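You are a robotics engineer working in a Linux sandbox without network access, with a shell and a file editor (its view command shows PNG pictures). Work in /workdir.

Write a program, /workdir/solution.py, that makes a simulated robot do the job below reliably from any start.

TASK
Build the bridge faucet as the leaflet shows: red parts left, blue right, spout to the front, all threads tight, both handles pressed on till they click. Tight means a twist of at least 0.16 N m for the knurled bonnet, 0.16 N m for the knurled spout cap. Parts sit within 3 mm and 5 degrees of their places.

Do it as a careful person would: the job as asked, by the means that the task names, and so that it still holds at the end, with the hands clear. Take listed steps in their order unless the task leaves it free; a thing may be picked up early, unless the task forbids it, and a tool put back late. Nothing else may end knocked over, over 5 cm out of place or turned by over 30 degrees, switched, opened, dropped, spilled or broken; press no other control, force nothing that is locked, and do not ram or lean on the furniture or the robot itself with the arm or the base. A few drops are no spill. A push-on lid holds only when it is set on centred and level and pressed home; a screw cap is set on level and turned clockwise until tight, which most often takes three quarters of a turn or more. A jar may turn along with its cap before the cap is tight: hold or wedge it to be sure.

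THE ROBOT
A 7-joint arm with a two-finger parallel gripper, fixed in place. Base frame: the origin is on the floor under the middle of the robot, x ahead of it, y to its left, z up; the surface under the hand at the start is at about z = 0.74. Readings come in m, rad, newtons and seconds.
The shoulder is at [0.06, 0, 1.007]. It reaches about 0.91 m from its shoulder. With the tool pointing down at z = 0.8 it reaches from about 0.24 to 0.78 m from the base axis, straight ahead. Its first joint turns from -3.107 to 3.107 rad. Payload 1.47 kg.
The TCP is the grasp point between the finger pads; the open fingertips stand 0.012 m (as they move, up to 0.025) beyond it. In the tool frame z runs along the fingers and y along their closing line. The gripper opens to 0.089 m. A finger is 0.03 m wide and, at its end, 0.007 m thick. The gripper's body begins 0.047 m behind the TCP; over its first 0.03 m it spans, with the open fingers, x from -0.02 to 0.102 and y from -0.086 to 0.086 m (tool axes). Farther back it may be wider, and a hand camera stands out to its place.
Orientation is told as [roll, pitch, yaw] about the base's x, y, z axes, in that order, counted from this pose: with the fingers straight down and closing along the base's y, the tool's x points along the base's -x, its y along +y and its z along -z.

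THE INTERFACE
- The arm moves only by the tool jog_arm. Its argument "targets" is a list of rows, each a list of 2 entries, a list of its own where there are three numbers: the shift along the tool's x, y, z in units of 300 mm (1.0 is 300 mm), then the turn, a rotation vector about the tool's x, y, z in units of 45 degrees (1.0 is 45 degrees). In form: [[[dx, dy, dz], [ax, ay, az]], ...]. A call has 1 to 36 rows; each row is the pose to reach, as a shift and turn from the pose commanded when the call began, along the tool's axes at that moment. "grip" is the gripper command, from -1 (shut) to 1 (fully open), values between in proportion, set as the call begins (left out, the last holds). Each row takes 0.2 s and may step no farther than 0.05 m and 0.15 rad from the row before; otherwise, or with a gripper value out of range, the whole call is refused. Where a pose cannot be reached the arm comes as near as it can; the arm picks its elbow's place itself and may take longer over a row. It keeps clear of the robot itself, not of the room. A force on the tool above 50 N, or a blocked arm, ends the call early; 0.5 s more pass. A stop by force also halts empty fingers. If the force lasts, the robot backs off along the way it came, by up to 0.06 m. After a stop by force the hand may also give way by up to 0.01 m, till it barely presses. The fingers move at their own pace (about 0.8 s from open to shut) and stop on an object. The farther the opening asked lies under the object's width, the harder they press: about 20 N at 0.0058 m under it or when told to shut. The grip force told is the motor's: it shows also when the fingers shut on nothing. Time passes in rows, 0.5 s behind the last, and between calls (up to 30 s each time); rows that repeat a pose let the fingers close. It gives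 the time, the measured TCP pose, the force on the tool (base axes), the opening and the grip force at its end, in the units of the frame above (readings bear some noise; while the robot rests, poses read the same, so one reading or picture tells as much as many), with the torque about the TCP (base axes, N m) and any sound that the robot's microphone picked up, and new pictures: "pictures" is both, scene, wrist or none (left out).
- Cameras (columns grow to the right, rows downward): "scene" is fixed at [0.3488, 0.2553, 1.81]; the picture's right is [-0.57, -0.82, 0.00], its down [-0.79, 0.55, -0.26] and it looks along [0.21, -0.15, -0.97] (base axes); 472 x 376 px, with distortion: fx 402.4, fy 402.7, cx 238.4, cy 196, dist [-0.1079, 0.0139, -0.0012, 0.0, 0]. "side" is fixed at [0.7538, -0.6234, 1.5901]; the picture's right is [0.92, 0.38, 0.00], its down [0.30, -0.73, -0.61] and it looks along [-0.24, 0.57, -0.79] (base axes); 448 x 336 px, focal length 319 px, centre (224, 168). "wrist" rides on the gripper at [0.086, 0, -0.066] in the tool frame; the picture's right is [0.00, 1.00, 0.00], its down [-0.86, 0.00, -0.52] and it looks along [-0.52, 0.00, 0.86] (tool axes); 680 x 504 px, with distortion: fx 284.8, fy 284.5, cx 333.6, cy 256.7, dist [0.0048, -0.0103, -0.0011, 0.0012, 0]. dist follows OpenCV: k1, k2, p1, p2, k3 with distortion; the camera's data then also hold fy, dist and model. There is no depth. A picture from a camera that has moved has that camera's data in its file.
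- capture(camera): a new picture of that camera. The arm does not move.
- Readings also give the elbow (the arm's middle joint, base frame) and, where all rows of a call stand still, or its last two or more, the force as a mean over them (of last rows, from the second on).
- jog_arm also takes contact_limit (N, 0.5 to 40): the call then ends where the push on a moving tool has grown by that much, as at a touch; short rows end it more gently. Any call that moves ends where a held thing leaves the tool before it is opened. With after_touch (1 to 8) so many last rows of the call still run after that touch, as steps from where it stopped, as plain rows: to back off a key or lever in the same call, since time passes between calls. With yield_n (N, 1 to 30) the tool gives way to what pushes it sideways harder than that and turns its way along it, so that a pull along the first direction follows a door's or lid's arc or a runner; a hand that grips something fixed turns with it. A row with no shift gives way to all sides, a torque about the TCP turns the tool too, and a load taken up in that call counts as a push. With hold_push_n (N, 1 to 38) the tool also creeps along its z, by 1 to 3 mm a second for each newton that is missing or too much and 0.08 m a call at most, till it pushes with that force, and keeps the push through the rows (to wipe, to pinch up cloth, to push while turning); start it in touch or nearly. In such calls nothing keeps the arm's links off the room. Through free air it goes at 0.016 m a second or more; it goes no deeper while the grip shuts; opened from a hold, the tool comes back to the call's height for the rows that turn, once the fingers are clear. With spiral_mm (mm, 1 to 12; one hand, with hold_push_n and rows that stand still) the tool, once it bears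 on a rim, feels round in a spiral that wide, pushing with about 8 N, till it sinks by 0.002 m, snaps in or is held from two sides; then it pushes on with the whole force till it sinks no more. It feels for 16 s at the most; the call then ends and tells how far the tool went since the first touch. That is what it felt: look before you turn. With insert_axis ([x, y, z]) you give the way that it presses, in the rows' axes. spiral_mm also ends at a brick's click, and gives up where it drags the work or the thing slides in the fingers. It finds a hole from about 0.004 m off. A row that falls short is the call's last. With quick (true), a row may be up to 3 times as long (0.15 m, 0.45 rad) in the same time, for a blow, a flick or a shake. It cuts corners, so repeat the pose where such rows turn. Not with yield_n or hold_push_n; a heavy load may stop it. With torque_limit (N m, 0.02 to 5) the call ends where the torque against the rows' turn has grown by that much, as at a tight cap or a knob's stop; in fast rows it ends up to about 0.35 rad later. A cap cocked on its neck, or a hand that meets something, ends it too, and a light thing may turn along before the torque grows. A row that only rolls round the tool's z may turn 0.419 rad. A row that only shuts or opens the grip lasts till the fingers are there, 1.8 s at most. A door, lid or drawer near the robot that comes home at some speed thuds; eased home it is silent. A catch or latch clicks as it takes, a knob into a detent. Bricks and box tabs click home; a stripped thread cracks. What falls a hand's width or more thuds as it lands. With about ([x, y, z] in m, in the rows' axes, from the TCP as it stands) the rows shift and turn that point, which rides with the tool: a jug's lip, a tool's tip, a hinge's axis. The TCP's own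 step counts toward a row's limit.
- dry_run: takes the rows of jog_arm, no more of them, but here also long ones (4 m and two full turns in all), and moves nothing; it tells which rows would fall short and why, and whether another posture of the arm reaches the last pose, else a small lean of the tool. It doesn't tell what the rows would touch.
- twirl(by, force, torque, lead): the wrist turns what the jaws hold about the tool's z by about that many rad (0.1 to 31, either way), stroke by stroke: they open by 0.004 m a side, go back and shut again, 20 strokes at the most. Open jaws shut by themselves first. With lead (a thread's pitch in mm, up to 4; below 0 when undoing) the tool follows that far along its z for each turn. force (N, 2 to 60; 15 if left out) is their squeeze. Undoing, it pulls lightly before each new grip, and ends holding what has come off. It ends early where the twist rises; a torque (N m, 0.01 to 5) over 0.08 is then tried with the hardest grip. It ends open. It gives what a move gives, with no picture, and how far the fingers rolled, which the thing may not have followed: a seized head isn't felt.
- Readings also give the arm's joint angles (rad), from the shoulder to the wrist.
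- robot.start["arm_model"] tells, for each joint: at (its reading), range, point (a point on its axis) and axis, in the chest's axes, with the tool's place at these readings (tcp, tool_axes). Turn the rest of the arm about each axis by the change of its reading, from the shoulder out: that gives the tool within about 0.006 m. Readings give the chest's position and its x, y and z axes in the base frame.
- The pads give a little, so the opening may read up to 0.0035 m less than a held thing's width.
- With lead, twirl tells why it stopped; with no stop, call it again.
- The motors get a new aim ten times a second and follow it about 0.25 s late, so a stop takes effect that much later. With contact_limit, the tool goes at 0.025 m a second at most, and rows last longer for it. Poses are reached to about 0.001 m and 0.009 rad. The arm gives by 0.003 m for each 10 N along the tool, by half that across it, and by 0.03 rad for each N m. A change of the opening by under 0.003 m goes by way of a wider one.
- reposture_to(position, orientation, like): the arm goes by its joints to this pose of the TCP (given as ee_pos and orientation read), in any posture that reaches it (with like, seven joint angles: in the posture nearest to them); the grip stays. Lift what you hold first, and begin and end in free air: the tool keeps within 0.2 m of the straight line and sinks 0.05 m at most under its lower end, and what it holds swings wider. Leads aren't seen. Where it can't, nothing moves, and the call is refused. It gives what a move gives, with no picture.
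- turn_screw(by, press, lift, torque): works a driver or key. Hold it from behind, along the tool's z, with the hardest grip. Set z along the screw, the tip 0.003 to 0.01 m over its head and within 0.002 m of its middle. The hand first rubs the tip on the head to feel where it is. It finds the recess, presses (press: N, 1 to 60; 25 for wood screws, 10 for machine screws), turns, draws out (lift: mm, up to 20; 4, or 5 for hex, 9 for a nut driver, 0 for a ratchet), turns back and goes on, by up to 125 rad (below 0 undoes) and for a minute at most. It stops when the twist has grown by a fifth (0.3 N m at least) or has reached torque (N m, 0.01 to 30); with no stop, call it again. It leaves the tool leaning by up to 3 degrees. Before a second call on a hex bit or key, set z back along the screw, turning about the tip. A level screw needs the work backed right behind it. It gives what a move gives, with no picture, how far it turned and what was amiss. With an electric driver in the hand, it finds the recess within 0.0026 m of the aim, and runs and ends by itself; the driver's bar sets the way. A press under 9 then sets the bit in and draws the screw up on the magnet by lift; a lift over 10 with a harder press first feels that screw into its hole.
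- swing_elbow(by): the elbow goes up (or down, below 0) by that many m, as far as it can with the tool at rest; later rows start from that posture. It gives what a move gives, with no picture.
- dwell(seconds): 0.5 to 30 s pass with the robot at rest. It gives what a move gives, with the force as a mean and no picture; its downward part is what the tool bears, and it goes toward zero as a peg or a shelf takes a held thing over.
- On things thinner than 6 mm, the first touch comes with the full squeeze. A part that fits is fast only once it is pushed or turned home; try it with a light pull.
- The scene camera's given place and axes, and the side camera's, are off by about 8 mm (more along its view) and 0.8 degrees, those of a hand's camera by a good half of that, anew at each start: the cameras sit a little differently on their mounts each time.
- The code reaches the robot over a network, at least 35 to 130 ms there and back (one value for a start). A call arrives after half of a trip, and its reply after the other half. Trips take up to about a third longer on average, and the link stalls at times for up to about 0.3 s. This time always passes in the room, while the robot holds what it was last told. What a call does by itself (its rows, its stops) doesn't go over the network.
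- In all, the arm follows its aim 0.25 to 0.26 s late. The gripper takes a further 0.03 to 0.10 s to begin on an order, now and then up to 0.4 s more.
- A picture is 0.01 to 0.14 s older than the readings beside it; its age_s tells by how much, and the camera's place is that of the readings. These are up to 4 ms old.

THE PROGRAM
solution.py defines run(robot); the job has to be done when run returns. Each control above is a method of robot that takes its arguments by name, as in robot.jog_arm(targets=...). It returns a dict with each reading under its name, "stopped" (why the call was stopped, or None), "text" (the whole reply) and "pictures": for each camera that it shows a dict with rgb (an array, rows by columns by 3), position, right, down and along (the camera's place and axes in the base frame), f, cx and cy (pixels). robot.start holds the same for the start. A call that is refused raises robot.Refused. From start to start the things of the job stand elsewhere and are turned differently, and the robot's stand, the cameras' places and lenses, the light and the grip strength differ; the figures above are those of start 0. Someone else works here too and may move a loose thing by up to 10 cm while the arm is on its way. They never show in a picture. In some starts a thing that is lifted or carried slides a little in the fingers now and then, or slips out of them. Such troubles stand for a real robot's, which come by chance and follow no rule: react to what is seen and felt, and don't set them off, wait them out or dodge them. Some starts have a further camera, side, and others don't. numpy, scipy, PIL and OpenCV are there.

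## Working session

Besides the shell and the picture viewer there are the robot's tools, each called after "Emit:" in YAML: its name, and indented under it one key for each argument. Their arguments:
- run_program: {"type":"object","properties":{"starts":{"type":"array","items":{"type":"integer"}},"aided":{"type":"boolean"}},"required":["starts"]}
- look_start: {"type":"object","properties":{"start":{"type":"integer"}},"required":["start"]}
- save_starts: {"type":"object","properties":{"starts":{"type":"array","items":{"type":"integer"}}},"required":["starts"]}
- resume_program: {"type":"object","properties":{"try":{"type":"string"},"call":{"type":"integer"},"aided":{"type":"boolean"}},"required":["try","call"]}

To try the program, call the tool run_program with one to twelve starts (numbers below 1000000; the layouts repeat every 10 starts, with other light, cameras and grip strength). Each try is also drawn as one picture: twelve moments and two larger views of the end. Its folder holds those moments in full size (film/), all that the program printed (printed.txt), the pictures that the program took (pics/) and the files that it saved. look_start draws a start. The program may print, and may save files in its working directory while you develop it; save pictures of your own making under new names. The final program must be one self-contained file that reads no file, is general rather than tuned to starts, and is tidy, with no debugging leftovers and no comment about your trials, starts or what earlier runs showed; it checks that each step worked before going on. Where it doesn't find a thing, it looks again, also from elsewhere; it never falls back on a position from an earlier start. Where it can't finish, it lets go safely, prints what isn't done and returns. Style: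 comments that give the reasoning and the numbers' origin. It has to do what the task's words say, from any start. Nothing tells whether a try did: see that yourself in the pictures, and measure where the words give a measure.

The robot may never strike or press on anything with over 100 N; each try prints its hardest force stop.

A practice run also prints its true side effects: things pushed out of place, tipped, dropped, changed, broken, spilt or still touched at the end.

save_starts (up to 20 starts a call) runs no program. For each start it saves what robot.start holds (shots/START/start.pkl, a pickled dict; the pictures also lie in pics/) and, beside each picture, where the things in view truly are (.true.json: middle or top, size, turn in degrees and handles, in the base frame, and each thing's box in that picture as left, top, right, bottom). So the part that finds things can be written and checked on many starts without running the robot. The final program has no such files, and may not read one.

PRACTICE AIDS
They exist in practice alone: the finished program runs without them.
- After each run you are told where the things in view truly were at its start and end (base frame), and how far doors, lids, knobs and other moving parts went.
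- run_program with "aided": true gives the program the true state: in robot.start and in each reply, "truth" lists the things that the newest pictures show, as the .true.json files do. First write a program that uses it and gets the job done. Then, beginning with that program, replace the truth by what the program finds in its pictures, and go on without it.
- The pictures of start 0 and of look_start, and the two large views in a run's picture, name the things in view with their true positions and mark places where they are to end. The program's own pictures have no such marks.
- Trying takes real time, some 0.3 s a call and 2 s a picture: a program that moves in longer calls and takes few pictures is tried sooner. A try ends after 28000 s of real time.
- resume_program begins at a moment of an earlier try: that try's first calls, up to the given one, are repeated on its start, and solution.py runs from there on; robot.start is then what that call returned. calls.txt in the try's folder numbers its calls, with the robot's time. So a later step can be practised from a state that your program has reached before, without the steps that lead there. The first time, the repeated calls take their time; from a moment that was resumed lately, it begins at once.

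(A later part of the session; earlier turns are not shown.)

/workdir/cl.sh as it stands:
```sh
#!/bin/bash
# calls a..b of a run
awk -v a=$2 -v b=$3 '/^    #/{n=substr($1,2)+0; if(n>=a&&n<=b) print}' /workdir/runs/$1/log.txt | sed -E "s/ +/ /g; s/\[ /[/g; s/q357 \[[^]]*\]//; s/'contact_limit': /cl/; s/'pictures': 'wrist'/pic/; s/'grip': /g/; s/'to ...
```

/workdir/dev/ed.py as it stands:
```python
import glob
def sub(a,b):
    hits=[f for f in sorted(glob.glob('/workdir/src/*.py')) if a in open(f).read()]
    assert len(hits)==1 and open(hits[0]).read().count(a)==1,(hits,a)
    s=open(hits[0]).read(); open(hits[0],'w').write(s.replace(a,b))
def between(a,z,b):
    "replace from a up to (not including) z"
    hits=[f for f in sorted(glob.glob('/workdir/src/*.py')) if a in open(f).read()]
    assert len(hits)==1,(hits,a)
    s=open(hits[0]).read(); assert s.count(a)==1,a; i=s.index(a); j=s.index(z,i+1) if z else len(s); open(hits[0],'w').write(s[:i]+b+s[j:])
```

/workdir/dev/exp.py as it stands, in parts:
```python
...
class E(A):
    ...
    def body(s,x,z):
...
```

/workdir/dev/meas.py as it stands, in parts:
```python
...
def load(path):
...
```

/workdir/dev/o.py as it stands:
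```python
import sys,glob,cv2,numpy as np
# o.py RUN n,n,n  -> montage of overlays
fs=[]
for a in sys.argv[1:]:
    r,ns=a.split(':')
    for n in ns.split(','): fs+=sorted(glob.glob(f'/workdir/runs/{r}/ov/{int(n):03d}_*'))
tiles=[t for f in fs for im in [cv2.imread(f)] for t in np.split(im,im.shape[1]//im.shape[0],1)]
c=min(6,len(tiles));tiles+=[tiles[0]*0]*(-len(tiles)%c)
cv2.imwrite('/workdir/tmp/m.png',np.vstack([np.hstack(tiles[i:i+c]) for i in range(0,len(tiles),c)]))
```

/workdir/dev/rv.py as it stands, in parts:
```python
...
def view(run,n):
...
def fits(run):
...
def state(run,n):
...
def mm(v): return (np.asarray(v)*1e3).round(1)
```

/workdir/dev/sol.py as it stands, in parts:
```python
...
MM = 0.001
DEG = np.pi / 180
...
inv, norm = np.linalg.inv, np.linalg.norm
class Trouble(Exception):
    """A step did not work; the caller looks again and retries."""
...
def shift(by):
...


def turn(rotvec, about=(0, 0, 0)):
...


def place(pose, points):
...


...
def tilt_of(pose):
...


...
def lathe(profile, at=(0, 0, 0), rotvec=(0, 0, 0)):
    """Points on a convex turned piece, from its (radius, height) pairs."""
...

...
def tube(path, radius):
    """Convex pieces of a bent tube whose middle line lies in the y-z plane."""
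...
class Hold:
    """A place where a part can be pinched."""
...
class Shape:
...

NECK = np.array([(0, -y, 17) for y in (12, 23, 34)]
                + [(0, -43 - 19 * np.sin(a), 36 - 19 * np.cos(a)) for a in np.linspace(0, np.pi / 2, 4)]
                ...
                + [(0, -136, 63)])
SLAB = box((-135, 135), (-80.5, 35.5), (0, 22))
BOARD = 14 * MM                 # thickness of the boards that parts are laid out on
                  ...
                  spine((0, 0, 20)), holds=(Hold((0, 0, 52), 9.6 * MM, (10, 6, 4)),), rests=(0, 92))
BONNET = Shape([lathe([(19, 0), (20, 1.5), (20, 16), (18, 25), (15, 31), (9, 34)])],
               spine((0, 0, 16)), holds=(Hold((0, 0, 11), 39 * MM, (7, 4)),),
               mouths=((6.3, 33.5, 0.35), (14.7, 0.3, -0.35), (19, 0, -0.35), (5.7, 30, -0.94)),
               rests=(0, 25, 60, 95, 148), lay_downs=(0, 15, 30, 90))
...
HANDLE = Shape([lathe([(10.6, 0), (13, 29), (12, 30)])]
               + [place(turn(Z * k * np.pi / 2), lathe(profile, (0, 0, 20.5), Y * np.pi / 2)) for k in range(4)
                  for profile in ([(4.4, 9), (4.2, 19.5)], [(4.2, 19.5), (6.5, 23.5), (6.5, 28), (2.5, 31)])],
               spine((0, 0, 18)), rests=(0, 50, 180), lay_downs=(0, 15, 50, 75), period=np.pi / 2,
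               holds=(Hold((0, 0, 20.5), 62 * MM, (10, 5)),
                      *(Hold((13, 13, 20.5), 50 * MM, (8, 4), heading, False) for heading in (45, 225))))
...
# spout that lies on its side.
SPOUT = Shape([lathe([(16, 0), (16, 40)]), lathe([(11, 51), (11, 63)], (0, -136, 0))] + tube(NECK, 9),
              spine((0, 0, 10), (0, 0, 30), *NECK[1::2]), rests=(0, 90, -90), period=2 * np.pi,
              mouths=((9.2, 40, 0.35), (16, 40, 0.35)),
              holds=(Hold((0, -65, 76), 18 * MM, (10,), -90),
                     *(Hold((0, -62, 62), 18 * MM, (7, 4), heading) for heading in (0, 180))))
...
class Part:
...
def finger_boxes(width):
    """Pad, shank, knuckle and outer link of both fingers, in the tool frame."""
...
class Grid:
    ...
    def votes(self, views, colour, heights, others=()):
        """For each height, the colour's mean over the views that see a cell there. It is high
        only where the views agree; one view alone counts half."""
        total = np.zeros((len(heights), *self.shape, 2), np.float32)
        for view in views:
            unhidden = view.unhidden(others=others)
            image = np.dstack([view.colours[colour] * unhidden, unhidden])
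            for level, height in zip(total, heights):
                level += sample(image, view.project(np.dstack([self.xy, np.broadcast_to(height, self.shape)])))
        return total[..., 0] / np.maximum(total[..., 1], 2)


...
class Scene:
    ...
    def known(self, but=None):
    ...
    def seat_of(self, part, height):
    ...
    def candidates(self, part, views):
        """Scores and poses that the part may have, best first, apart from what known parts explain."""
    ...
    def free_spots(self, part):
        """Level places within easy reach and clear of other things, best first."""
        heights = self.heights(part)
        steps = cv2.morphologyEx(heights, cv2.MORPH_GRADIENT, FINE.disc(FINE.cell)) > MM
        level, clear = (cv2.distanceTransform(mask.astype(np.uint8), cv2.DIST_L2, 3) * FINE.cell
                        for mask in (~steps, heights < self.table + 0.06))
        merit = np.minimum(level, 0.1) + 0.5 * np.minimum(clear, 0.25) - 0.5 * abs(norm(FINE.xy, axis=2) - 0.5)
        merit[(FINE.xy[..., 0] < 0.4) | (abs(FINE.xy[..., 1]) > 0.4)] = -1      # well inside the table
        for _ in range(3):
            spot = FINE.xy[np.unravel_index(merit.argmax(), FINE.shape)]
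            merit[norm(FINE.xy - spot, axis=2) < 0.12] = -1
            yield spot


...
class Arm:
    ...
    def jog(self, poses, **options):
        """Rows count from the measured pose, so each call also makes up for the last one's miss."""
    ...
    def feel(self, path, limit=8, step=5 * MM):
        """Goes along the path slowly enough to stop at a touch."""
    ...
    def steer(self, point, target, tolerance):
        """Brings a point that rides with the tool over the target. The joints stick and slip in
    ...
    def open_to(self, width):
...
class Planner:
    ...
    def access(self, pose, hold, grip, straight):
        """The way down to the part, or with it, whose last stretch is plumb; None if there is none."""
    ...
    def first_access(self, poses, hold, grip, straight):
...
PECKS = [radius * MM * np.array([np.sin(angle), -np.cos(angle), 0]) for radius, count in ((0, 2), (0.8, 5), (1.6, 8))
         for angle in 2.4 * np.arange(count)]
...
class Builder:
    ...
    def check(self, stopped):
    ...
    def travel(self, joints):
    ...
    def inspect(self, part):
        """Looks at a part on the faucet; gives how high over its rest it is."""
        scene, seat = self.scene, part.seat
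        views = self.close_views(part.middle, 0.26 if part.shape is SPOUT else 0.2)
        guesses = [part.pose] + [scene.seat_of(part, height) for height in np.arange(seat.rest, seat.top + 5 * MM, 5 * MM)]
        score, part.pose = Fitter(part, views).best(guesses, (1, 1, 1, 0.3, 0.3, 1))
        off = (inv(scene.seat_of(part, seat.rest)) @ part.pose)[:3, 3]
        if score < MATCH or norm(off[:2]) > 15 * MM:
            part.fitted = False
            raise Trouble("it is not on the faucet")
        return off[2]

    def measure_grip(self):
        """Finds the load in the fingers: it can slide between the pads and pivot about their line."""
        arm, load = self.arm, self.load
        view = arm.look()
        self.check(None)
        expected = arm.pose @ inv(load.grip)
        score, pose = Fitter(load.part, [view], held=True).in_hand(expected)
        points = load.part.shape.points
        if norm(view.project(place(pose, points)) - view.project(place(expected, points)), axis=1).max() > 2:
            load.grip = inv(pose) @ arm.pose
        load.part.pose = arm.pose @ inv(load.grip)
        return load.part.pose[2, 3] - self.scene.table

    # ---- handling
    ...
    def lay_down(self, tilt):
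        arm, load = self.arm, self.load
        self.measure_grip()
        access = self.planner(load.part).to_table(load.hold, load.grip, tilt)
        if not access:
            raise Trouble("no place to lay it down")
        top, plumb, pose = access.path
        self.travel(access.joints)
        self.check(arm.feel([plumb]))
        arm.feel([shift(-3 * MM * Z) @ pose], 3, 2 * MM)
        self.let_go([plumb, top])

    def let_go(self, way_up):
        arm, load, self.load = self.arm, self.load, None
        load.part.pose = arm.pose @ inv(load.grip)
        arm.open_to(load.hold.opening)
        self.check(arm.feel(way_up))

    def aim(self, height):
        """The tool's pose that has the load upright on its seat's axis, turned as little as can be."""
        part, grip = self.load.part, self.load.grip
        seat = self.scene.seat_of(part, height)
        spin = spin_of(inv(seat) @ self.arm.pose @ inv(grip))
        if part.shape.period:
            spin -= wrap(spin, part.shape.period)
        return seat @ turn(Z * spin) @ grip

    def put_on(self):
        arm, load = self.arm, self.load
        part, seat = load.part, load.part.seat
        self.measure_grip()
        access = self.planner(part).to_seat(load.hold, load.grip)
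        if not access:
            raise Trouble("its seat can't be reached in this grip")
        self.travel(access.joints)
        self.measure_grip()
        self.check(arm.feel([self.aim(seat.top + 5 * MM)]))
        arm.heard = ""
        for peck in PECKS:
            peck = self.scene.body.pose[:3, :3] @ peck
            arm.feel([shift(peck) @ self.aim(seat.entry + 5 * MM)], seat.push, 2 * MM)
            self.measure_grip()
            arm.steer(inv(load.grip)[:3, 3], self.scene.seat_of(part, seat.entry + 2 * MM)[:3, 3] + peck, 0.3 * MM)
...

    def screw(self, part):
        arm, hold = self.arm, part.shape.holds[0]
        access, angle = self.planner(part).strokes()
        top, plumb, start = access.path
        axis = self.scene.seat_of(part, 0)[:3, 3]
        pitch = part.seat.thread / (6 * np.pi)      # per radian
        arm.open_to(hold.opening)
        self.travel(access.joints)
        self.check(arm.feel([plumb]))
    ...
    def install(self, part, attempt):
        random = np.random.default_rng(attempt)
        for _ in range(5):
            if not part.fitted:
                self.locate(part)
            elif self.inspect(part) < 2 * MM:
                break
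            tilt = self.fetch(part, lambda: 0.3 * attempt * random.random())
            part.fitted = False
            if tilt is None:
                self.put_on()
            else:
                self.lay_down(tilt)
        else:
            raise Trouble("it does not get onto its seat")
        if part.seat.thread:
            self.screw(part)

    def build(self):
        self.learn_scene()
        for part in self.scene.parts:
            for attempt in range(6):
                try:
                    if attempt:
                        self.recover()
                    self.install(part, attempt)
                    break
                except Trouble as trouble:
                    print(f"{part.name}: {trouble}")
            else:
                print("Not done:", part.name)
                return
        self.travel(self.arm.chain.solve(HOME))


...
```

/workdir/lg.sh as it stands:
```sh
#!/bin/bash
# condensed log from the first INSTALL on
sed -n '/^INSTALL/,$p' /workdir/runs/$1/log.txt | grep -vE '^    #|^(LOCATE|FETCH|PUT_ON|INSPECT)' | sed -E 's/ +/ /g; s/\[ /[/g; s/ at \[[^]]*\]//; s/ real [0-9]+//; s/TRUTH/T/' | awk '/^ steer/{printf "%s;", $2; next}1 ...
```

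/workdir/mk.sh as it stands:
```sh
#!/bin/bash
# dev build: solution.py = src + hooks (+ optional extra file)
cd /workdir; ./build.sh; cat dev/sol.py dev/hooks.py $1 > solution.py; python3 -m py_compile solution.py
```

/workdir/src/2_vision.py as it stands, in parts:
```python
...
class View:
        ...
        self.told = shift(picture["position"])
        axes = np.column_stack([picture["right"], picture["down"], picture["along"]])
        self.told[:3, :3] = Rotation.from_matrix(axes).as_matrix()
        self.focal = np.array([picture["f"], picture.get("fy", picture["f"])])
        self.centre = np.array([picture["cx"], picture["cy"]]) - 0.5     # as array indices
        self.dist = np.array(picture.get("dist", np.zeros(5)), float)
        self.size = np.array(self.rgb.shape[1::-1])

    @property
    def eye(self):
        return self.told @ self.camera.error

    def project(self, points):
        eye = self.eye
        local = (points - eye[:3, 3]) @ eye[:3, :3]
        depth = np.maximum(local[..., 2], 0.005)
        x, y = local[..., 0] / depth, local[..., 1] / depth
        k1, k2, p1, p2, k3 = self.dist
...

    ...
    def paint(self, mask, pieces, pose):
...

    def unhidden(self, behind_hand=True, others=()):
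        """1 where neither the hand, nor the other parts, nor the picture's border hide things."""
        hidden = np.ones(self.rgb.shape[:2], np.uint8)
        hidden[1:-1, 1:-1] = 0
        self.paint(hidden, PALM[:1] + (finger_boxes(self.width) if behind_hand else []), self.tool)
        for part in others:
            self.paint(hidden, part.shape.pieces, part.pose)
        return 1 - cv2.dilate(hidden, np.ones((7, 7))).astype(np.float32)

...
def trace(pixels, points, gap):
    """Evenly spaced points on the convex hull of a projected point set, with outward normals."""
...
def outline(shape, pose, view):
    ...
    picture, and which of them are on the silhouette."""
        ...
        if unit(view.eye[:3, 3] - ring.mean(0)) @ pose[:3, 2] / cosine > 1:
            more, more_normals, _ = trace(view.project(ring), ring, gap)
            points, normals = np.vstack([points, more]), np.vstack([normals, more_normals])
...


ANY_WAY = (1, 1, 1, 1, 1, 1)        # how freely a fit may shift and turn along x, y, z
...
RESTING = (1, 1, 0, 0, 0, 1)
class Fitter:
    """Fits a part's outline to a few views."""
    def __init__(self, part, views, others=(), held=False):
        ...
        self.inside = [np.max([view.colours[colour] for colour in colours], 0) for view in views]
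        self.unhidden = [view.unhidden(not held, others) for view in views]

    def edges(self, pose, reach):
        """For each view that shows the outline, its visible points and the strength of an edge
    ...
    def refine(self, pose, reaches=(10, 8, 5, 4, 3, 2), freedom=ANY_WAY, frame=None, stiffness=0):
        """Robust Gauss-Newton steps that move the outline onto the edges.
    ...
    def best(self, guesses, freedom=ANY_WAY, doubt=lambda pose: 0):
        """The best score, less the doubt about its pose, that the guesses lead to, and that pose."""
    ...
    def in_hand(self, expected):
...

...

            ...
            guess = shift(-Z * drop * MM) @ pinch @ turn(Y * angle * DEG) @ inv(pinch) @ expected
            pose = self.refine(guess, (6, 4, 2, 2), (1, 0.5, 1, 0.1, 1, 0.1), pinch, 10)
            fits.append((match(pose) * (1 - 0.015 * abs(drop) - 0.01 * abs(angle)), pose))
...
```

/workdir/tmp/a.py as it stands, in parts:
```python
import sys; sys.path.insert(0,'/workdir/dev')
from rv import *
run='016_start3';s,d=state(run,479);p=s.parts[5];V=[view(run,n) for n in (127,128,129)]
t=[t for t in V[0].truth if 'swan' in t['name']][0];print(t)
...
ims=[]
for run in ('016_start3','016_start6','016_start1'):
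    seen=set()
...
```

View /workdir/tmp/m.png

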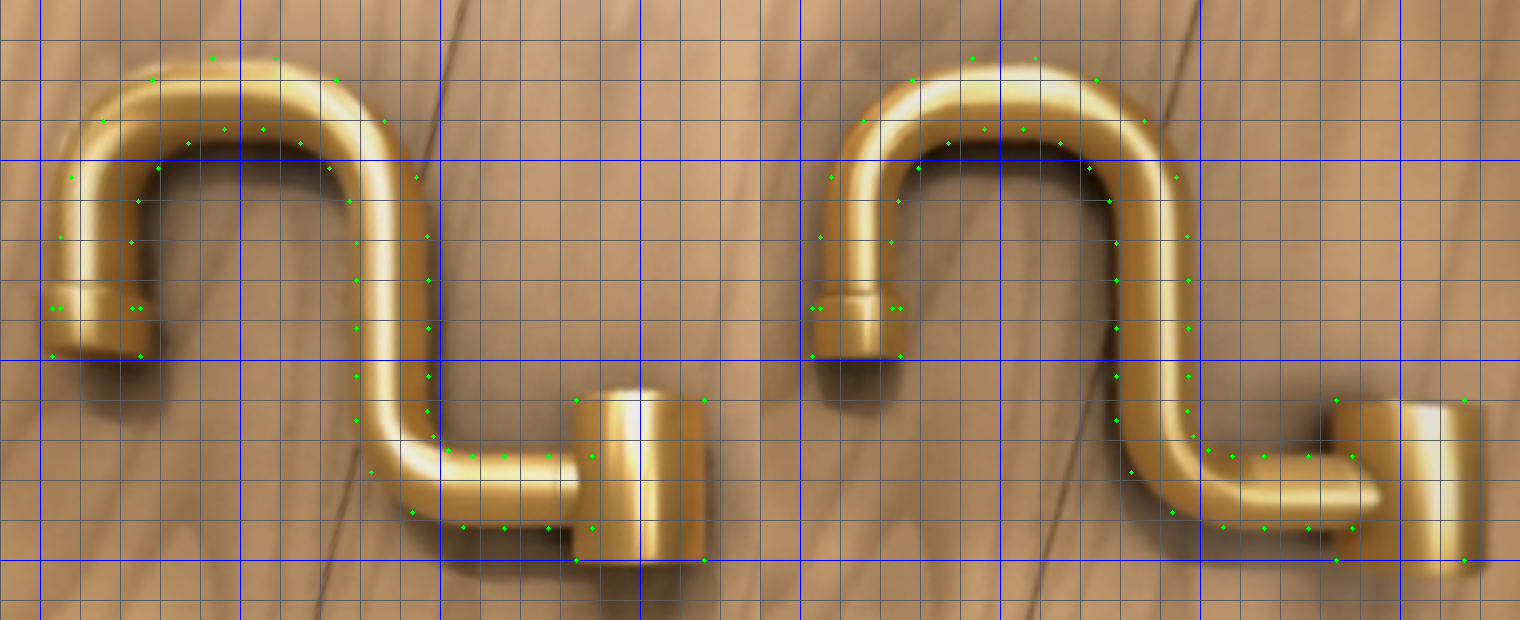

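View /workdir/tmp/m2.png

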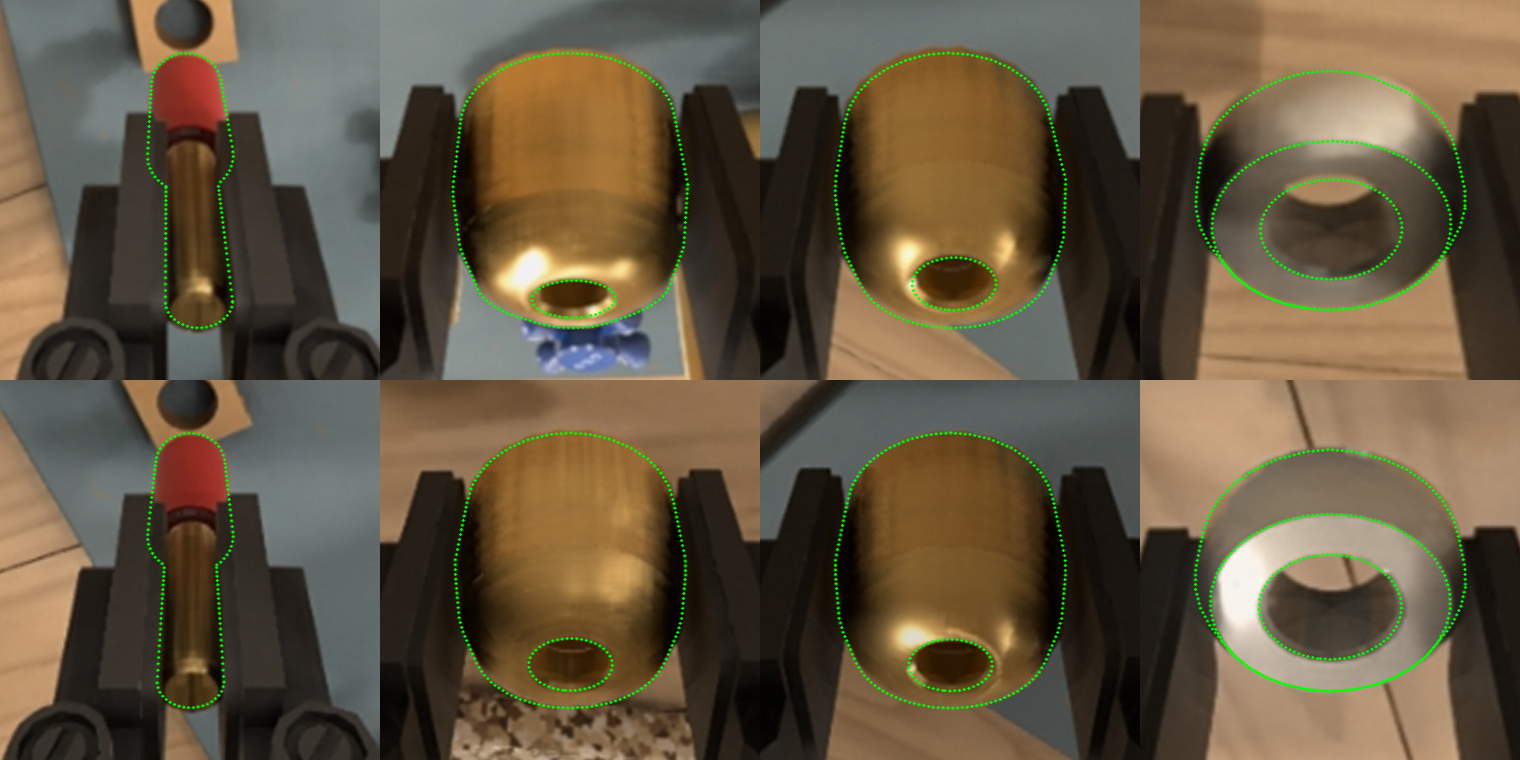

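```bash
cd /workdir; cat > tmp/fs.py <<'E'
import sys; sys.path.insert(0,'/workdir/dev')
from rv import *
cv2.setNumThreads(1)
def arc(y,z,r,a,b,n): return [(0,y+r*np.cos(t*DEG),z+r*np.sin(t*DEG)) for t in np.linspace(a,b,n)]
def spout(z0,yn,r1,zt,r2,yo,za,zb,ro,rt,ri,rf):
    N=np.array([(0,-12,z0),(0,-26,z0)]+arc(-yn+r1,z0+r1,r1,270,180,5)+[(0,-yn,z) for z in (52,68)]+arc(-yn-r2,zt-r2,r2,0,90,5)+arc(-yo+r2,zt-r2,r2,90,180,5)+[(0,-yo,zb)])
    return Shape([lathe([(rf,0),(16,16-rf),(16,24+rf),(rf,40)]),lathe([(ro,za),(ro,zb)],(0,-yo,0))]+tube(N,rt),SPOUT.spine,mouths=((ri,40,.35),(rf,40,.35)),period=2*np.pi)
def bonnet(r0,r1,r2,r3,r4,r5,rm,zm):
    return Shape([lathe([(r0,0),(20,1.5),(r1,19),(r2,24),(r3,29),(r4,32),(r5,34)])],BONNET.spine,mouths=((rm,zm,.35),))
if sys.argv[1]=='s':
    mk=spout;x=np.array([17,62,20,114.5,29,135.5,51,67,11,9,9.4,15.1]);sets=[]
    for run,st,ns in [('016_start3',479,(127,128,129)),('016_start3',479,(124,125,126)),('016_start3',410,(101,102,103)),('016_start6',381,(91,92,93))]:
        s,d=state(run,st);V=[view(run,n) for n in ns];sets.append([V,s.candidates(s.parts[5],V)[0][1],ANY_WAY,False])
else:
    mk=bonnet;x=np.array([20,20,18.5,16.3,13.5,9,6,33.5]);sets=[]
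    for run in ('016_start3','016_start6','016_start1'):
        seen=set()
        for f in fits(run):
            if f[1] and f[0] not in seen and 'bonnet' in f[0]:
                seen.add(f[0]);n=f[2][0];sets.append([[view(run,n)],f[3][0],(0,0,0,0,0,0),True])
                import glob;s,d=state(run,min(int(g.split('/')[-1][:-4]) for g in glob.glob(f'/workdir/runs/{run}/state/*')));p=[p for p in s.parts if p.name==f[0]][0]
                if tilt_of(p.pose)<.01: sets.append([[view(run,k) for k in range(n-4,n)],p.pose,RESTING,False])
                else: sets.pop()
FT=[Fitter(Part('',mk(*x),'brass'),V,held=h) for V,_,_,h in sets]
def cost(x,keep=False):
    sh=mk(*x);c=[]
    for f,st in zip(FT,sets):
        f.shape=sh;pose=f.refine(st[1],(3,2),st[2])
        if keep: st[1]=pose
        for e in f.edges(pose,3):
            m=e.steps[e.strength.argmax(1)];c.append(np.mean(np.log1p((m/.5)**2)))
    return np.mean(c)
cost(x,True);b=cost(x,True);print(b)
for d in (1,.5,.5,.25,.25):
    for i in range(len(x)):
        for sg in (1,-1):
            y=x.copy();y[i]+=sg*d;c=cost(y)
            if c<b-1e-3: x=y;b=cost(x,True);break
    print(x,b,flush=True)
E
(timeout 500 python3 tmp/fs.py s > tmp/o1 2>&1 & timeout 500 python3 tmp/fs.py b > tmp/o2 2>&1; wait); cat tmp/o1 tmp/o2
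```

```text
1.4774677845964823
[ 18.   62.   21.  114.5  29.  135.5  52.   66.   10.    8.    9.4  15.1] 0.9876060970364893
[ 17.5  62.   20.5 114.5  29.  136.   52.   66.   10.    8.    9.4  15.1] 0.9706014150853277
[ 17.5  62.   21.  114.5  29.  136.   52.   66.   10.    8.    9.4  15.1] 0.9626240720700575
[ 17.5   62.25  21.   114.5   29.   136.    52.    66.    10.     8.25   9.15  15.1 ] 0.9441787453606948
[ 17.75  62.25  21.   114.5   29.   136.    52.    66.    10.     8.25   9.15  15.1 ] 0.9376544372556629
1.5731616630015308
[19.  19.  17.5 15.3 12.5  9.   6.  32.5] 1.1414650242278133
[19.  19.  18.  15.3 12.5  9.   6.  33. ] 1.076989900816318
[19.  19.  18.  15.3 12.5  9.   6.  33. ] 1.076989900816318
[19.25 19.   18.   15.3  12.5   9.    6.25 33.25] 1.0530977621386166
[19.25 19.   18.   15.3  12.5   9.25  6.25 33.25] 1.0520725846063372
```

```bash
cd /workdir; python3 - <<'E'
import sys; sys.path.insert(0,'dev')
from ed import *
between('NECK = np.array','SLAB = box','''def bend(y, z, radius, start):
    """A quarter circle in the y-z plane, anticlockwise from this angle."""
    return [(0, y + radius * np.cos(a), z + radius * np.sin(a)) for a in np.linspace(start, start + 90, 5) * DEG]


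NECK = np.array([(0, -12, 17.7), (0, -26, 17.7), *bend(-41, 38.7, 21, 180)[::-1], (0, -62, 54), (0, -62, 70),
                 *bend(-91, 85.5, 29, 0), *bend(-107, 85.5, 29, 90), (0, -136, 66)])
''')
sub('lathe([(19, 0), (20, 1.5), (20, 16), (18, 25), (15, 31), (9, 34)])','lathe([(19.3, 0), (20, 1.5), (19.8, 15), (18, 24), (15.3, 29), (12.5, 32), (9, 34)])')
sub('(6.3, 33.5, 0.35)','(6.2, 33.3, 0.35)')
sub('''SPOUT = Shape([lathe([(16, 0), (16, 40)]), lathe([(11, 51), (11, 63)], (0, -136, 0))] + tube(NECK, 9),
''','''SPOUT = Shape([lathe([(15.1, 0), (15.8, 1), (15.8, 39), (15.1, 40)]), *tube(NECK, 8.5),
               lathe([(10.5, 52), (10.5, 66)], (0, -136, 0))],
''')
sub('(16, 40, 0.35)','(15.1, 40, 0.35)')
sub('trace(view.project(ring), ring, gap)','trace(view.project(ring), ring, min(gap, 2.5))')
sub('''    def unhidden(self, behind_hand=True, others=()):
        """1 where neither the hand, nor the other parts, nor the picture's border hide things."""
''','''    def unhidden(self, others=(), before=None):
        """1 where neither the hand, nor the picture's border, nor the other parts hide things; of
        these, if a point is given, only the pieces that lie before it."""
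''')
sub('PALM[:1] + (finger_boxes(self.width) if behind_hand else [])','PALM[:1] + finger_boxes(self.width)')
sub('''        for part in others:
            self.paint(hidden, part.shape.pieces, part.pose)
''','''        eye = self.eye[:3, 3]
        far = np.inf if before is None else norm(before - eye)
        for part in others:
            self.paint(hidden, [piece for piece in part.shape.pieces
                                if norm(place(part.pose, piece.mean(0)) - eye) < far], part.pose)
''')
sub('view.unhidden(others=others)','view.unhidden(others)')
sub('[view.unhidden(not held, others) for view in views]','[view.unhidden(others, part.middle if others and part.fitted else None) for view in views]')
sub('(1, 0.5, 1, 0.1, 1, 0.1), pinch, 10)','(0.2, 0.3, 0.7, 0.1, 0.4, 0.2), pinch, 10)')
sub('Fitter(part, views).best(guesses, (1, 1, 1, 0.3, 0.3, 1))','Fitter(part, views, scene.known(part)).best(guesses, (1, 1, 1, 0.1, 0.1, 1))')
between('        self.measure_grip()\n        self.check(arm.feel([self.aim(seat.top','    def screw(','''        self.measure_grip()
        self.check(arm.feel([self.aim(seat.top + 5 * MM)]))
        arm.heard = ""
        for count, peck in enumerate(PECKS):
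            self.lower(self.scene.body.pose[:3, :3] @ peck)
            if self.height < seat.rest + MM or count > 1 and self.height < (seat.rest + seat.entry) / 2:
                break
            arm.feel([shift(4 * MM * Z) @ arm.pose], 12)
            self.measure_grip()
        else:
            raise Trouble("it keeps catching on the way to its seat")
        part.fitted = True
        self.let_go(access.path[1::-1])

    def lower(self, peck):
        """Lowers the load along its seat's axis, aimed so far aside, for as long as it gets on."""
        arm, part = self.arm, self.load.part
        seat = part.seat
        if self.height > seat.entry:
            pose = shift(peck) @ self.aim(seat.entry + 2 * MM)
            if arm.feel([shift(2 * MM * Z) @ pose], seat.push, 2 * MM):
                return
            foot = inv(self.load.grip)[:3, 3]
            arm.steer(foot, place(pose, foot), 0.3 * MM)
        before = np.inf
        while seat.rest + MM < self.height < before - MM:
            before = self.height
            aside = peck if before > seat.entry else peck / 3
            arm.feel([shift(aside) @ self.aim(max(before - 8 * MM, seat.rest - 2 * MM))], seat.push, MM)
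            if part.shape is SPOUT:     # it pivots in the fingers at a push too light to feel
                self.measure_grip()
            if self.height > seat.entry - 2 * MM:
                return

    def press(self, part):
        """Presses a handle on with the shut fingertips, harder each time, till it clicks."""
        arm, planner, tips = self.arm, self.planner(part), Hold((0, 0, 30), 0, (2,))
        seat = self.scene.seat_of(part, part.seat.rest)
        for slant in (0, 15, 30):
            grip = tips.grip(slant * DEG)
            if access := planner.first_access([seat @ spin @ grip for spin in HANDLE.spins], tips, grip, 0.025):
                break
        else:
            raise Trouble("no way to press it")
        arm.open_to(0)
        self.travel(access.joints)
        self.check(arm.feel(access.path[1:2]))
        for push in (8, 15, 25):
            if "snap" not in arm.heard:
                arm.feel([shift(-8 * MM * Z) @ access.path[-1]], push, MM)
                arm.feel(access.path[1:2], 40)
        arm.feel(access.path[:1])
        if "snap" not in arm.heard:
            raise Trouble("it did not click")

''')
sub('''        load.part.pose = arm.pose @ inv(load.grip)
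        return load.part.pose[2, 3] - self.scene.table
''','''
    @property
    def height(self):
        """Of the load's underside over the table."""
        return (self.arm.pose @ inv(self.load.grip))[2, 3] - self.scene.table
''')
sub(".max() > 2:",".max() > (1 if load.part.shape is SPOUT else 3):")
sub('''                for _ in range(3):
                    arm.jog([arm.pose])
''','''                for _ in range(10):
                    arm.jog([turn(-Z * 0.015, axis) @ arm.pose])
                    if arm.reading["wrist_torque"][2] > 0.28:
                        break
                arm.jog([arm.pose])
''')
sub('''        if part.seat.thread:
            self.screw(part)
''','''        if part.seat.thread:
            self.screw(part)
        if part.shape is HANDLE and "snap" not in self.arm.heard:
            self.press(part)
''')
sub('for attempt in range(6)','for attempt in range(3)')
E
./mk.sh
```

```text
(no output)
```

Emit:
run_program:
  starts: [0,1,2,3,4,5,6,7,8,9]
  aided: true

```text
start 0: the program ran to its end; ended at 161 s after 81 calls; force stops 0; side effects: none; picture: runs/017_start0/film.png
truly, at the start (base frame, m): faucet body on its granite slab middle [0.67, 0.083, 0.829], turned 126.0 degrees; red cartridge middle [0.728, -0.282, 0.791], turned -109.0 degrees; blue cartridge middle [0.722, 0.308, 0.791], turned -99.0 degrees; porcelain collar middle [0.524, 0.306, 0.761], turned -34.0 degrees; swan neck spout middle [0.536, -0.272, 0.815], turned -19.0 degrees; knurled bonnet middle [0.478, 0.11, 0.757], turned 77.0 degrees; hot handle middle [0.667, 0.366, 0.769], turned 70.0 degrees; knurled bonnet middle [0.493, -0.116, 0.757], turned -78.0 degrees; cold handle middle [0.636, -0.386, 0.769], turned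 -114.0 degrees; knurled spout cap middle [0.423, 0.422, 0.752], turned 73.0 degrees; spout board middle [0.604, -0.303, 0.764], turned -109.0 degrees
truly, at the end (base frame, m): faucet body on its granite slab middle [0.67, 0.083, 0.829], turned 126.0 degrees; red cartridge middle [0.755, -0.051, 0.749], turned -29.0 degrees; blue cartridge middle [0.722, 0.308, 0.791], turned -99.0 degrees; porcelain collar middle [0.524, 0.306, 0.761], turned -34.0 degrees; swan neck spout middle [0.536, -0.272, 0.815], turned -19.0 degrees; knurled bonnet middle [0.478, 0.11, 0.757], turned 77.0 degrees; hot handle middle [0.667, 0.366, 0.769], turned 70.0 degrees; knurled bonnet middle [0.493, -0.116, 0.757], turned -78.0 degrees; cold handle middle [0.636, -0.386, 0.769], turned -114.0 degrees; knurled spout cap middle [0.423, 0.422, 0.752], turned 73.0 degrees; leaflet middle [0.922, 0.064, 0.873], turned -92.0 degrees; spout board middle [0.604, -0.303, 0.764], turned -109.0 degrees
red cartridge: it slipped out of the fingers
red cartridge: no way to grip it
red cartridge: no way to grip it
Not done: red cartridge

start 1: the program ran to its end; ended at 1470 s after 828 calls; force stops 0; side effects: none; picture: runs/017_start1/film.png
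truly, at the start (base frame, m): faucet body on its granite slab middle [0.483, -0.075, 0.829], turned -3.0 degrees; red cartridge middle [0.707, -0.282, 0.791], turned -99.0 degrees; blue cartridge middle [0.725, 0.229, 0.791], turned -87.0 degrees; porcelain collar middle [0.636, 0.29, 0.761], turned -26.0 degrees; swan neck spout middle [0.516, -0.303, 0.815], turned -9.0 degrees; knurled bonnet middle [0.546, 0.421, 0.763], turned 129.0 degrees; hot handle middle [0.662, 0.17, 0.769], turned -100.0 degrees; knurled bonnet middle [0.656, -0.289, 0.771], turned -78.0 degrees; cold handle middle [0.61, -0.382, 0.769], turned -99.0 degrees; knurled spout cap middle [0.516, 0.124, 0.758], turned -88.0 degrees; collar board middle [0.612, 0.283, 0.753], turned -87.0 degrees
truly, at the end (base frame, m): faucet body on its granite slab middle [0.483, -0.075, 0.829], turned -3.0 degrees; red cartridge middle [0.385, -0.049, 0.874], turned -77.0 degrees; blue cartridge middle [0.585, -0.059, 0.874], turned -109.0 degrees; porcelain collar middle [0.485, -0.053, 0.859], turned -53.0 degrees; swan neck spout middle [0.465, -0.118, 0.927], turned -17.0 degrees; knurled bonnet middle [0.584, -0.059, 0.864], turned 68.0 degrees; hot handle middle [0.385, -0.048, 0.908], turned -93.0 degrees; knurled bonnet middle [0.385, -0.048, 0.864], turned -68.0 degrees; cold handle middle [0.584, -0.059, 0.908], turned -93.0 degrees; knurled spout cap middle [0.485, -0.054, 0.925], turned -141.0 degrees
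right bonnet: it is no longer there
spout: it keeps catching on the way to its seat

start 2: the program ran to its end; ended at 1255 s after 621 calls; force stops 0; side effects: none; picture: runs/017_start2/film.png
truly, at the start (base frame, m): faucet body on its granite slab middle [0.493, -0.136, 0.829], turned 154.0 degrees; red cartridge middle [0.679, -0.377, 0.791], turned -101.0 degrees; blue cartridge middle [0.702, 0.176, 0.791], turned -101.0 degrees; porcelain collar middle [0.692, -0.062, 0.747], turned -66.0 degrees; swan neck spout middle [0.487, -0.393, 0.815], turned -11.0 degrees; knurled bonnet middle [0.567, 0.182, 0.771], turned -68.0 degrees; hot handle middle [0.767, 0.031, 0.755], turned -134.0 degrees; knurled bonnet middle [0.787, -0.162, 0.757], turned -178.0 degrees; cold handle middle [0.594, -0.467, 0.769], turned -18.0 degrees; knurled spout cap middle [0.645, 0.056, 0.758], turned 134.0 degrees; collar board middle [0.606, 0.257, 0.753], turned -101.0 degrees
truly, at the end (base frame, m): faucet body on its granite slab middle [0.493, -0.135, 0.829], turned 154.0 degrees; red cartridge middle [0.573, -0.2, 0.874], turned -96.0 degrees; blue cartridge middle [0.394, -0.11, 0.874], turned -128.0 degrees; porcelain collar middle [0.483, -0.155, 0.859], turned -87.0 degrees; swan neck spout middle [0.515, -0.096, 0.928], turned 152.0 degrees; knurled bonnet middle [0.394, -0.111, 0.864], turned -76.0 degrees; hot handle middle [0.573, -0.2, 0.908], turned 64.0 degrees; knurled bonnet middle [0.573, -0.2, 0.864], turned -147.0 degrees; cold handle middle [0.394, -0.111, 0.908], turned -26.0 degrees; knurled spout cap middle [0.483, -0.155, 0.925], turned 138.0 degrees
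left bonnet: it is no longer there

start 3: the program ran to its end; ended at 1183 s after 639 calls; force stops 0; side effects: none; picture: runs/017_start3/film.png
truly, at the start (base frame, m): faucet body on its granite slab middle [0.613, 0.001, 0.829], turned -84.0 degrees; red cartridge middle [0.74, -0.296, 0.791], turned -105.0 degrees; blue cartridge middle [0.673, 0.28, 0.791], turned -97.0 degrees; porcelain collar middle [0.465, 0.045, 0.747], turned 38.0 degrees; swan neck spout middle [0.548, -0.299, 0.815], turned -15.0 degrees; knurled bonnet middle [0.512, 0.455, 0.771], turned 159.0 degrees; hot handle middle [0.66, 0.414, 0.769], turned 2.0 degrees; knurled bonnet middle [0.485, -0.31, 0.771], turned -150.0 degrees; cold handle middle [0.658, -0.362, 0.769], turned 126.0 degrees; knurled spout cap middle [0.739, 0.168, 0.758], turned -54.0 degrees; collar board middle [0.571, 0.353, 0.753], turned -97.0 degrees
truly, at the end (base frame, m): faucet body on its granite slab middle [0.612, 0.001, 0.829], turned -84.0 degrees; red cartridge middle [0.623, 0.103, 0.874], turned -74.0 degrees; blue cartridge middle [0.645, -0.096, 0.874], turned -131.0 degrees; porcelain collar middle [0.634, 0.003, 0.859], turned 39.0 degrees; swan neck spout middle [0.568, -0.005, 0.928], turned -83.0 degrees; knurled bonnet middle [0.645, -0.096, 0.864], turned 111.0 degrees; hot handle middle [0.623, 0.103, 0.908], turned 6.0 degrees; knurled bonnet middle [0.623, 0.103, 0.864], turned 64.0 degrees; cold handle middle [0.645, -0.096, 0.908], turned -174.0 degrees; knurled spout cap middle [0.634, 0.004, 0.925], turned -88.0 degrees

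start 4: the program ran to its end; ended at 269 s after 147 calls; force stops 0; side effects: none; picture: runs/017_start4/film.png
truly, at the start (base frame, m): faucet body on its granite slab middle [0.632, -0.165, 0.829], turned -88.0 degrees; red cartridge middle [0.744, -0.42, 0.791], turned -96.0 degrees; blue cartridge middle [0.73, 0.065, 0.791], turned -90.0 degrees; porcelain collar middle [0.473, -0.049, 0.747], turned 153.0 degrees; swan neck spout middle [0.555, -0.454, 0.815], turned -6.0 degrees; knurled bonnet middle [0.522, -0.212, 0.757], turned 103.0 degrees; hot handle middle [0.754, 0.157, 0.769], turned 102.0 degrees; knurled bonnet middle [0.737, -0.221, 0.757], turned 58.0 degrees; cold handle middle [0.637, -0.521, 0.769], turned 175.0 degrees; knurled spout cap middle [0.643, 0.266, 0.758], turned 87.0 degrees; collar board middle [0.62, 0.125, 0.753], turned -90.0 degrees
truly, at the end (base frame, m): faucet body on its granite slab middle [0.632, -0.165, 0.829], turned -88.0 degrees; red cartridge middle [0.651, -0.065, 0.874], turned -78.0 degrees; blue cartridge middle [0.657, -0.264, 0.874], turned -124.0 degrees; porcelain collar middle [0.473, -0.049, 0.747], turned 153.0 degrees; swan neck spout middle [0.555, -0.454, 0.815], turned -6.0 degrees; knurled bonnet middle [0.522, -0.212, 0.757], turned 103.0 degrees; hot handle middle [0.754, 0.157, 0.769], turned 102.0 degrees; knurled bonnet middle [0.737, -0.221, 0.757], turned 58.0 degrees; cold handle middle [0.637, -0.521, 0.769], turned 175.0 degrees; knurled spout cap middle [0.643, 0.266, 0.758], turned 87.0 degrees; spout board middle [0.628, -0.469, 0.764], turned -96.0 degrees; leaflet middle [0.926, -0.18, 0.873], turned -92.0 degrees; collar board middle [0.62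, 0.125, 0.753], turned -90.0 degrees
left bonnet: no free way for the arm
left bonnet: no free way for the arm
left bonnet: no free way for the arm
Not done: left bonnet

start 5: the program ran to its end; ended at 1127 s after 601 calls; force stops 0; side effects: none; picture: runs/017_start5/film.png
truly, at the start (base frame, m): faucet body on its granite slab middle [0.64, -0.085, 0.829], turned -177.0 degrees; red cartridge middle [0.705, -0.246, 0.791], turned -94.0 degrees; blue cartridge middle [0.707, 0.301, 0.791], turned -97.0 degrees; porcelain collar middle [0.534, 0.066, 0.747], turned -16.0 degrees; swan neck spout middle [0.517, -0.287, 0.815], turned -4.0 degrees; knurled bonnet middle [0.72, 0.159, 0.759], turned 165.0 degrees; hot handle middle [0.649, 0.099, 0.755], turned -158.0 degrees; knurled bonnet middle [0.573, -0.206, 0.771], turned 79.0 degrees; cold handle middle [0.618, -0.356, 0.769], turned -94.0 degrees; knurled spout cap middle [0.736, 0.11, 0.758], turned -53.0 degrees; spout board middle [0.592, -0.299, 0.764], turned -94.0 degrees; leaflet middle [0.907, -0.012, 0.873], turned -88.0 degrees
truly, at the end (base frame, m): faucet body on its granite slab middle [0.64, -0.085, 0.829], turned -177.0 degrees; red cartridge middle [0.741, -0.101, 0.874], turned -84.0 degrees; blue cartridge middle [0.541, -0.112, 0.874], turned -134.0 degrees; porcelain collar middle [0.641, -0.106, 0.859], turned -51.0 degrees; swan neck spout middle [0.637, -0.04, 0.928], turned -177.0 degrees; knurled bonnet middle [0.741, -0.102, 0.864], turned -148.0 degrees; hot handle middle [0.649, 0.099, 0.755], turned -158.0 degrees; knurled bonnet middle [0.541, -0.112, 0.864], turned 95.0 degrees; cold handle middle [0.618, -0.356, 0.769], turned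 -94.0 degrees; knurled spout cap middle [0.641, -0.107, 0.925], turned -139.0 degrees; spout board middle [0.592, -0.299, 0.764], turned -94.0 degrees; leaflet middle [0.907, -0.012, 0.873], turned -88.0 degrees
red handle: no free way for the arm
red handle: no free way for the arm
red handle: no free way for the arm
Not done: red handle

start 6: the program ran to its end; ended at 1115 s after 583 calls; force stops 0; side effects: none; picture: runs/017_start6/film.png
truly, at the start (base frame, m): faucet body on its granite slab middle [0.48, -0.012, 0.829], turned -105.0 degrees; red cartridge middle [0.739, -0.254, 0.791], turned -87.0 degrees; blue cartridge middle [0.712, 0.265, 0.791], turned -94.0 degrees; porcelain collar middle [0.698, 0.186, 0.747], turned 26.0 degrees; swan neck spout middle [0.557, -0.317, 0.815], turned 3.0 degrees; knurled bonnet middle [0.545, 0.438, 0.771], turned -129.0 degrees; hot handle middle [0.71, 0.387, 0.769], turned -66.0 degrees; knurled bonnet middle [0.67, -0.047, 0.757], turned -152.0 degrees; cold handle middle [0.657, -0.359, 0.769], turned 79.0 degrees; knurled spout cap middle [0.497, 0.247, 0.772], turned -118.0 degrees; collar board middle [0.606, 0.332, 0.753], turned -94.0 degrees
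truly, at the end (base frame, m): faucet body on its granite slab middle [0.48, -0.012, 0.829], turned -105.0 degrees; red cartridge middle [0.526, 0.079, 0.874], turned -51.0 degrees; blue cartridge middle [0.476, -0.114, 0.874], turned -130.0 degrees; porcelain collar middle [0.502, -0.018, 0.859], turned -66.0 degrees; swan neck spout middle [0.436, -0.001, 0.928], turned -104.0 degrees; knurled bonnet middle [0.476, -0.114, 0.864], turned -180.0 degrees; hot handle middle [0.526, 0.079, 0.908], turned -105.0 degrees; knurled bonnet middle [0.526, 0.079, 0.864], turned -120.0 degrees; cold handle middle [0.476, -0.114, 0.908], turned 76.0 degrees; knurled spout cap middle [0.501, -0.018, 0.925], turned -139.0 degrees

start 7: the program ran to its end; ended at 1201 s after 643 calls; force stops 0; side effects: none; picture: runs/017_start7/film.png
truly, at the start (base frame, m): faucet body on its granite slab middle [0.583, 0.007, 0.829], turned -124.0 degrees; red cartridge middle [0.698, -0.24, 0.791], turned -92.0 degrees; blue cartridge middle [0.721, 0.268, 0.791], turned -86.0 degrees; porcelain collar middle [0.527, 0.431, 0.761], turned -36.0 degrees; swan neck spout middle [0.511, -0.286, 0.815], turned -2.0 degrees; knurled bonnet middle [0.71, 0.402, 0.771], turned -29.0 degrees; hot handle middle [0.633, 0.377, 0.769], turned -86.0 degrees; knurled bonnet middle [0.66, -0.188, 0.771], turned 91.0 degrees; cold handle middle [0.628, -0.323, 0.769], turned 170.0 degrees; knurled spout cap middle [0.802, 0.272, 0.758], turned 78.0 degrees; spout board middle [0.586, -0.296, 0.764], turned -92.0 degrees
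truly, at the end (base frame, m): faucet body on its granite slab middle [0.583, 0.007, 0.829], turned -124.0 degrees; red cartridge middle [0.657, 0.078, 0.874], turned -60.0 degrees; blue cartridge middle [0.545, -0.088, 0.874], turned -111.0 degrees; porcelain collar middle [0.602, -0.005, 0.859], turned -81.0 degrees; swan neck spout middle [0.546, 0.033, 0.928], turned -124.0 degrees; knurled bonnet middle [0.546, -0.088, 0.864], turned -59.0 degrees; hot handle middle [0.657, 0.078, 0.908], turned -124.0 degrees; knurled bonnet middle [0.657, 0.078, 0.864], turned 127.0 degrees; cold handle middle [0.546, -0.088, 0.908], turned -124.0 degrees; knurled spout cap middle [0.602, -0.005, 0.925], turned 64.0 degrees

start 8: the program ran to its end; ended at 1385 s after 726 calls; force stops 0; side effects: none; picture: runs/017_start8/film.png
truly, at the start (base frame, m): faucet body on its granite slab middle [0.482, 0.045, 0.829], turned -8.0 degrees; red cartridge middle [0.681, -0.264, 0.791], turned -89.0 degrees; blue cartridge middle [0.717, 0.266, 0.791], turned -86.0 degrees; porcelain collar middle [0.817, 0.311, 0.747], turned -52.0 degrees; swan neck spout middle [0.497, -0.32, 0.815], turned 1.0 degrees; knurled bonnet middle [0.458, 0.312, 0.771], turned 34.0 degrees; hot handle middle [0.709, 0.331, 0.769], turned -133.0 degrees; knurled bonnet middle [0.538, -0.081, 0.757], turned -96.0 degrees; cold handle middle [0.603, -0.38, 0.769], turned -89.0 degrees; knurled spout cap middle [0.496, 0.474, 0.752], turned 74.0 degrees; spout board middle [0.572, -0.326, 0.764], turned -89.0 degrees
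truly, at the end (base frame, m): faucet body on its granite slab middle [0.481, 0.045, 0.829], turned -8.0 degrees; red cartridge middle [0.386, 0.08, 0.874], turned -57.0 degrees; blue cartridge middle [0.583, 0.053, 0.874], turned -102.0 degrees; porcelain collar middle [0.484, 0.067, 0.859], turned 141.0 degrees; swan neck spout middle [0.477, 0.0, 0.928], turned -7.0 degrees; knurled bonnet middle [0.584, 0.053, 0.864], turned 16.0 degrees; hot handle middle [0.385, 0.08, 0.908], turned -98.0 degrees; knurled bonnet middle [0.385, 0.08, 0.864], turned -71.0 degrees; cold handle middle [0.584, 0.053, 0.908], turned -98.0 degrees; knurled spout cap middle [0.484, 0.067, 0.925], turned -139.0 degrees
collar: it is no longer there

start 9: the program ran to its end; ended at 1346 s after 750 calls; force stops 0; side effects: none; picture: runs/017_start9/film.png
truly, at the start (base frame, m): faucet body on its granite slab middle [0.523, -0.133, 0.829], turned 158.0 degrees; red cartridge middle [0.695, -0.34, 0.791], turned -95.0 degrees; blue cartridge middle [0.709, 0.223, 0.791], turned -79.0 degrees; porcelain collar middle [0.496, 0.064, 0.747], turned -85.0 degrees; swan neck spout middle [0.506, -0.375, 0.815], turned -5.0 degrees; knurled bonnet middle [0.716, 0.078, 0.757], turned -87.0 degrees; hot handle middle [0.723, 0.297, 0.769], turned -95.0 degrees; knurled bonnet middle [0.599, -0.283, 0.771], turned 178.0 degrees; cold handle middle [0.607, -0.41, 0.769], turned -17.0 degrees; knurled spout cap middle [0.589, 0.053, 0.758], turned -130.0 degrees; collar board middle [0.59, 0.261, 0.753], turned -79.0 degrees
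truly, at the end (base frame, m): faucet body on its granite slab middle [0.523, -0.133, 0.829], turned 159.0 degrees; red cartridge middle [0.608, -0.19, 0.874], turned -90.0 degrees; blue cartridge middle [0.422, -0.117, 0.874], turned -123.0 degrees; porcelain collar middle [0.515, -0.153, 0.859], turned -54.0 degrees; swan neck spout middle [0.54, -0.091, 0.928], turned 158.0 degrees; knurled bonnet middle [0.422, -0.117, 0.864], turned -110.0 degrees; hot handle middle [0.608, -0.19, 0.908], turned 158.0 degrees; knurled bonnet middle [0.608, -0.19, 0.864], turned -170.0 degrees; cold handle middle [0.422, -0.117, 0.908], turned -22.0 degrees; knurled spout cap middle [0.515, -0.153, 0.925], turned -115.0 degrees
collar: it is no longer there
spout cap: no free way for the arm
```

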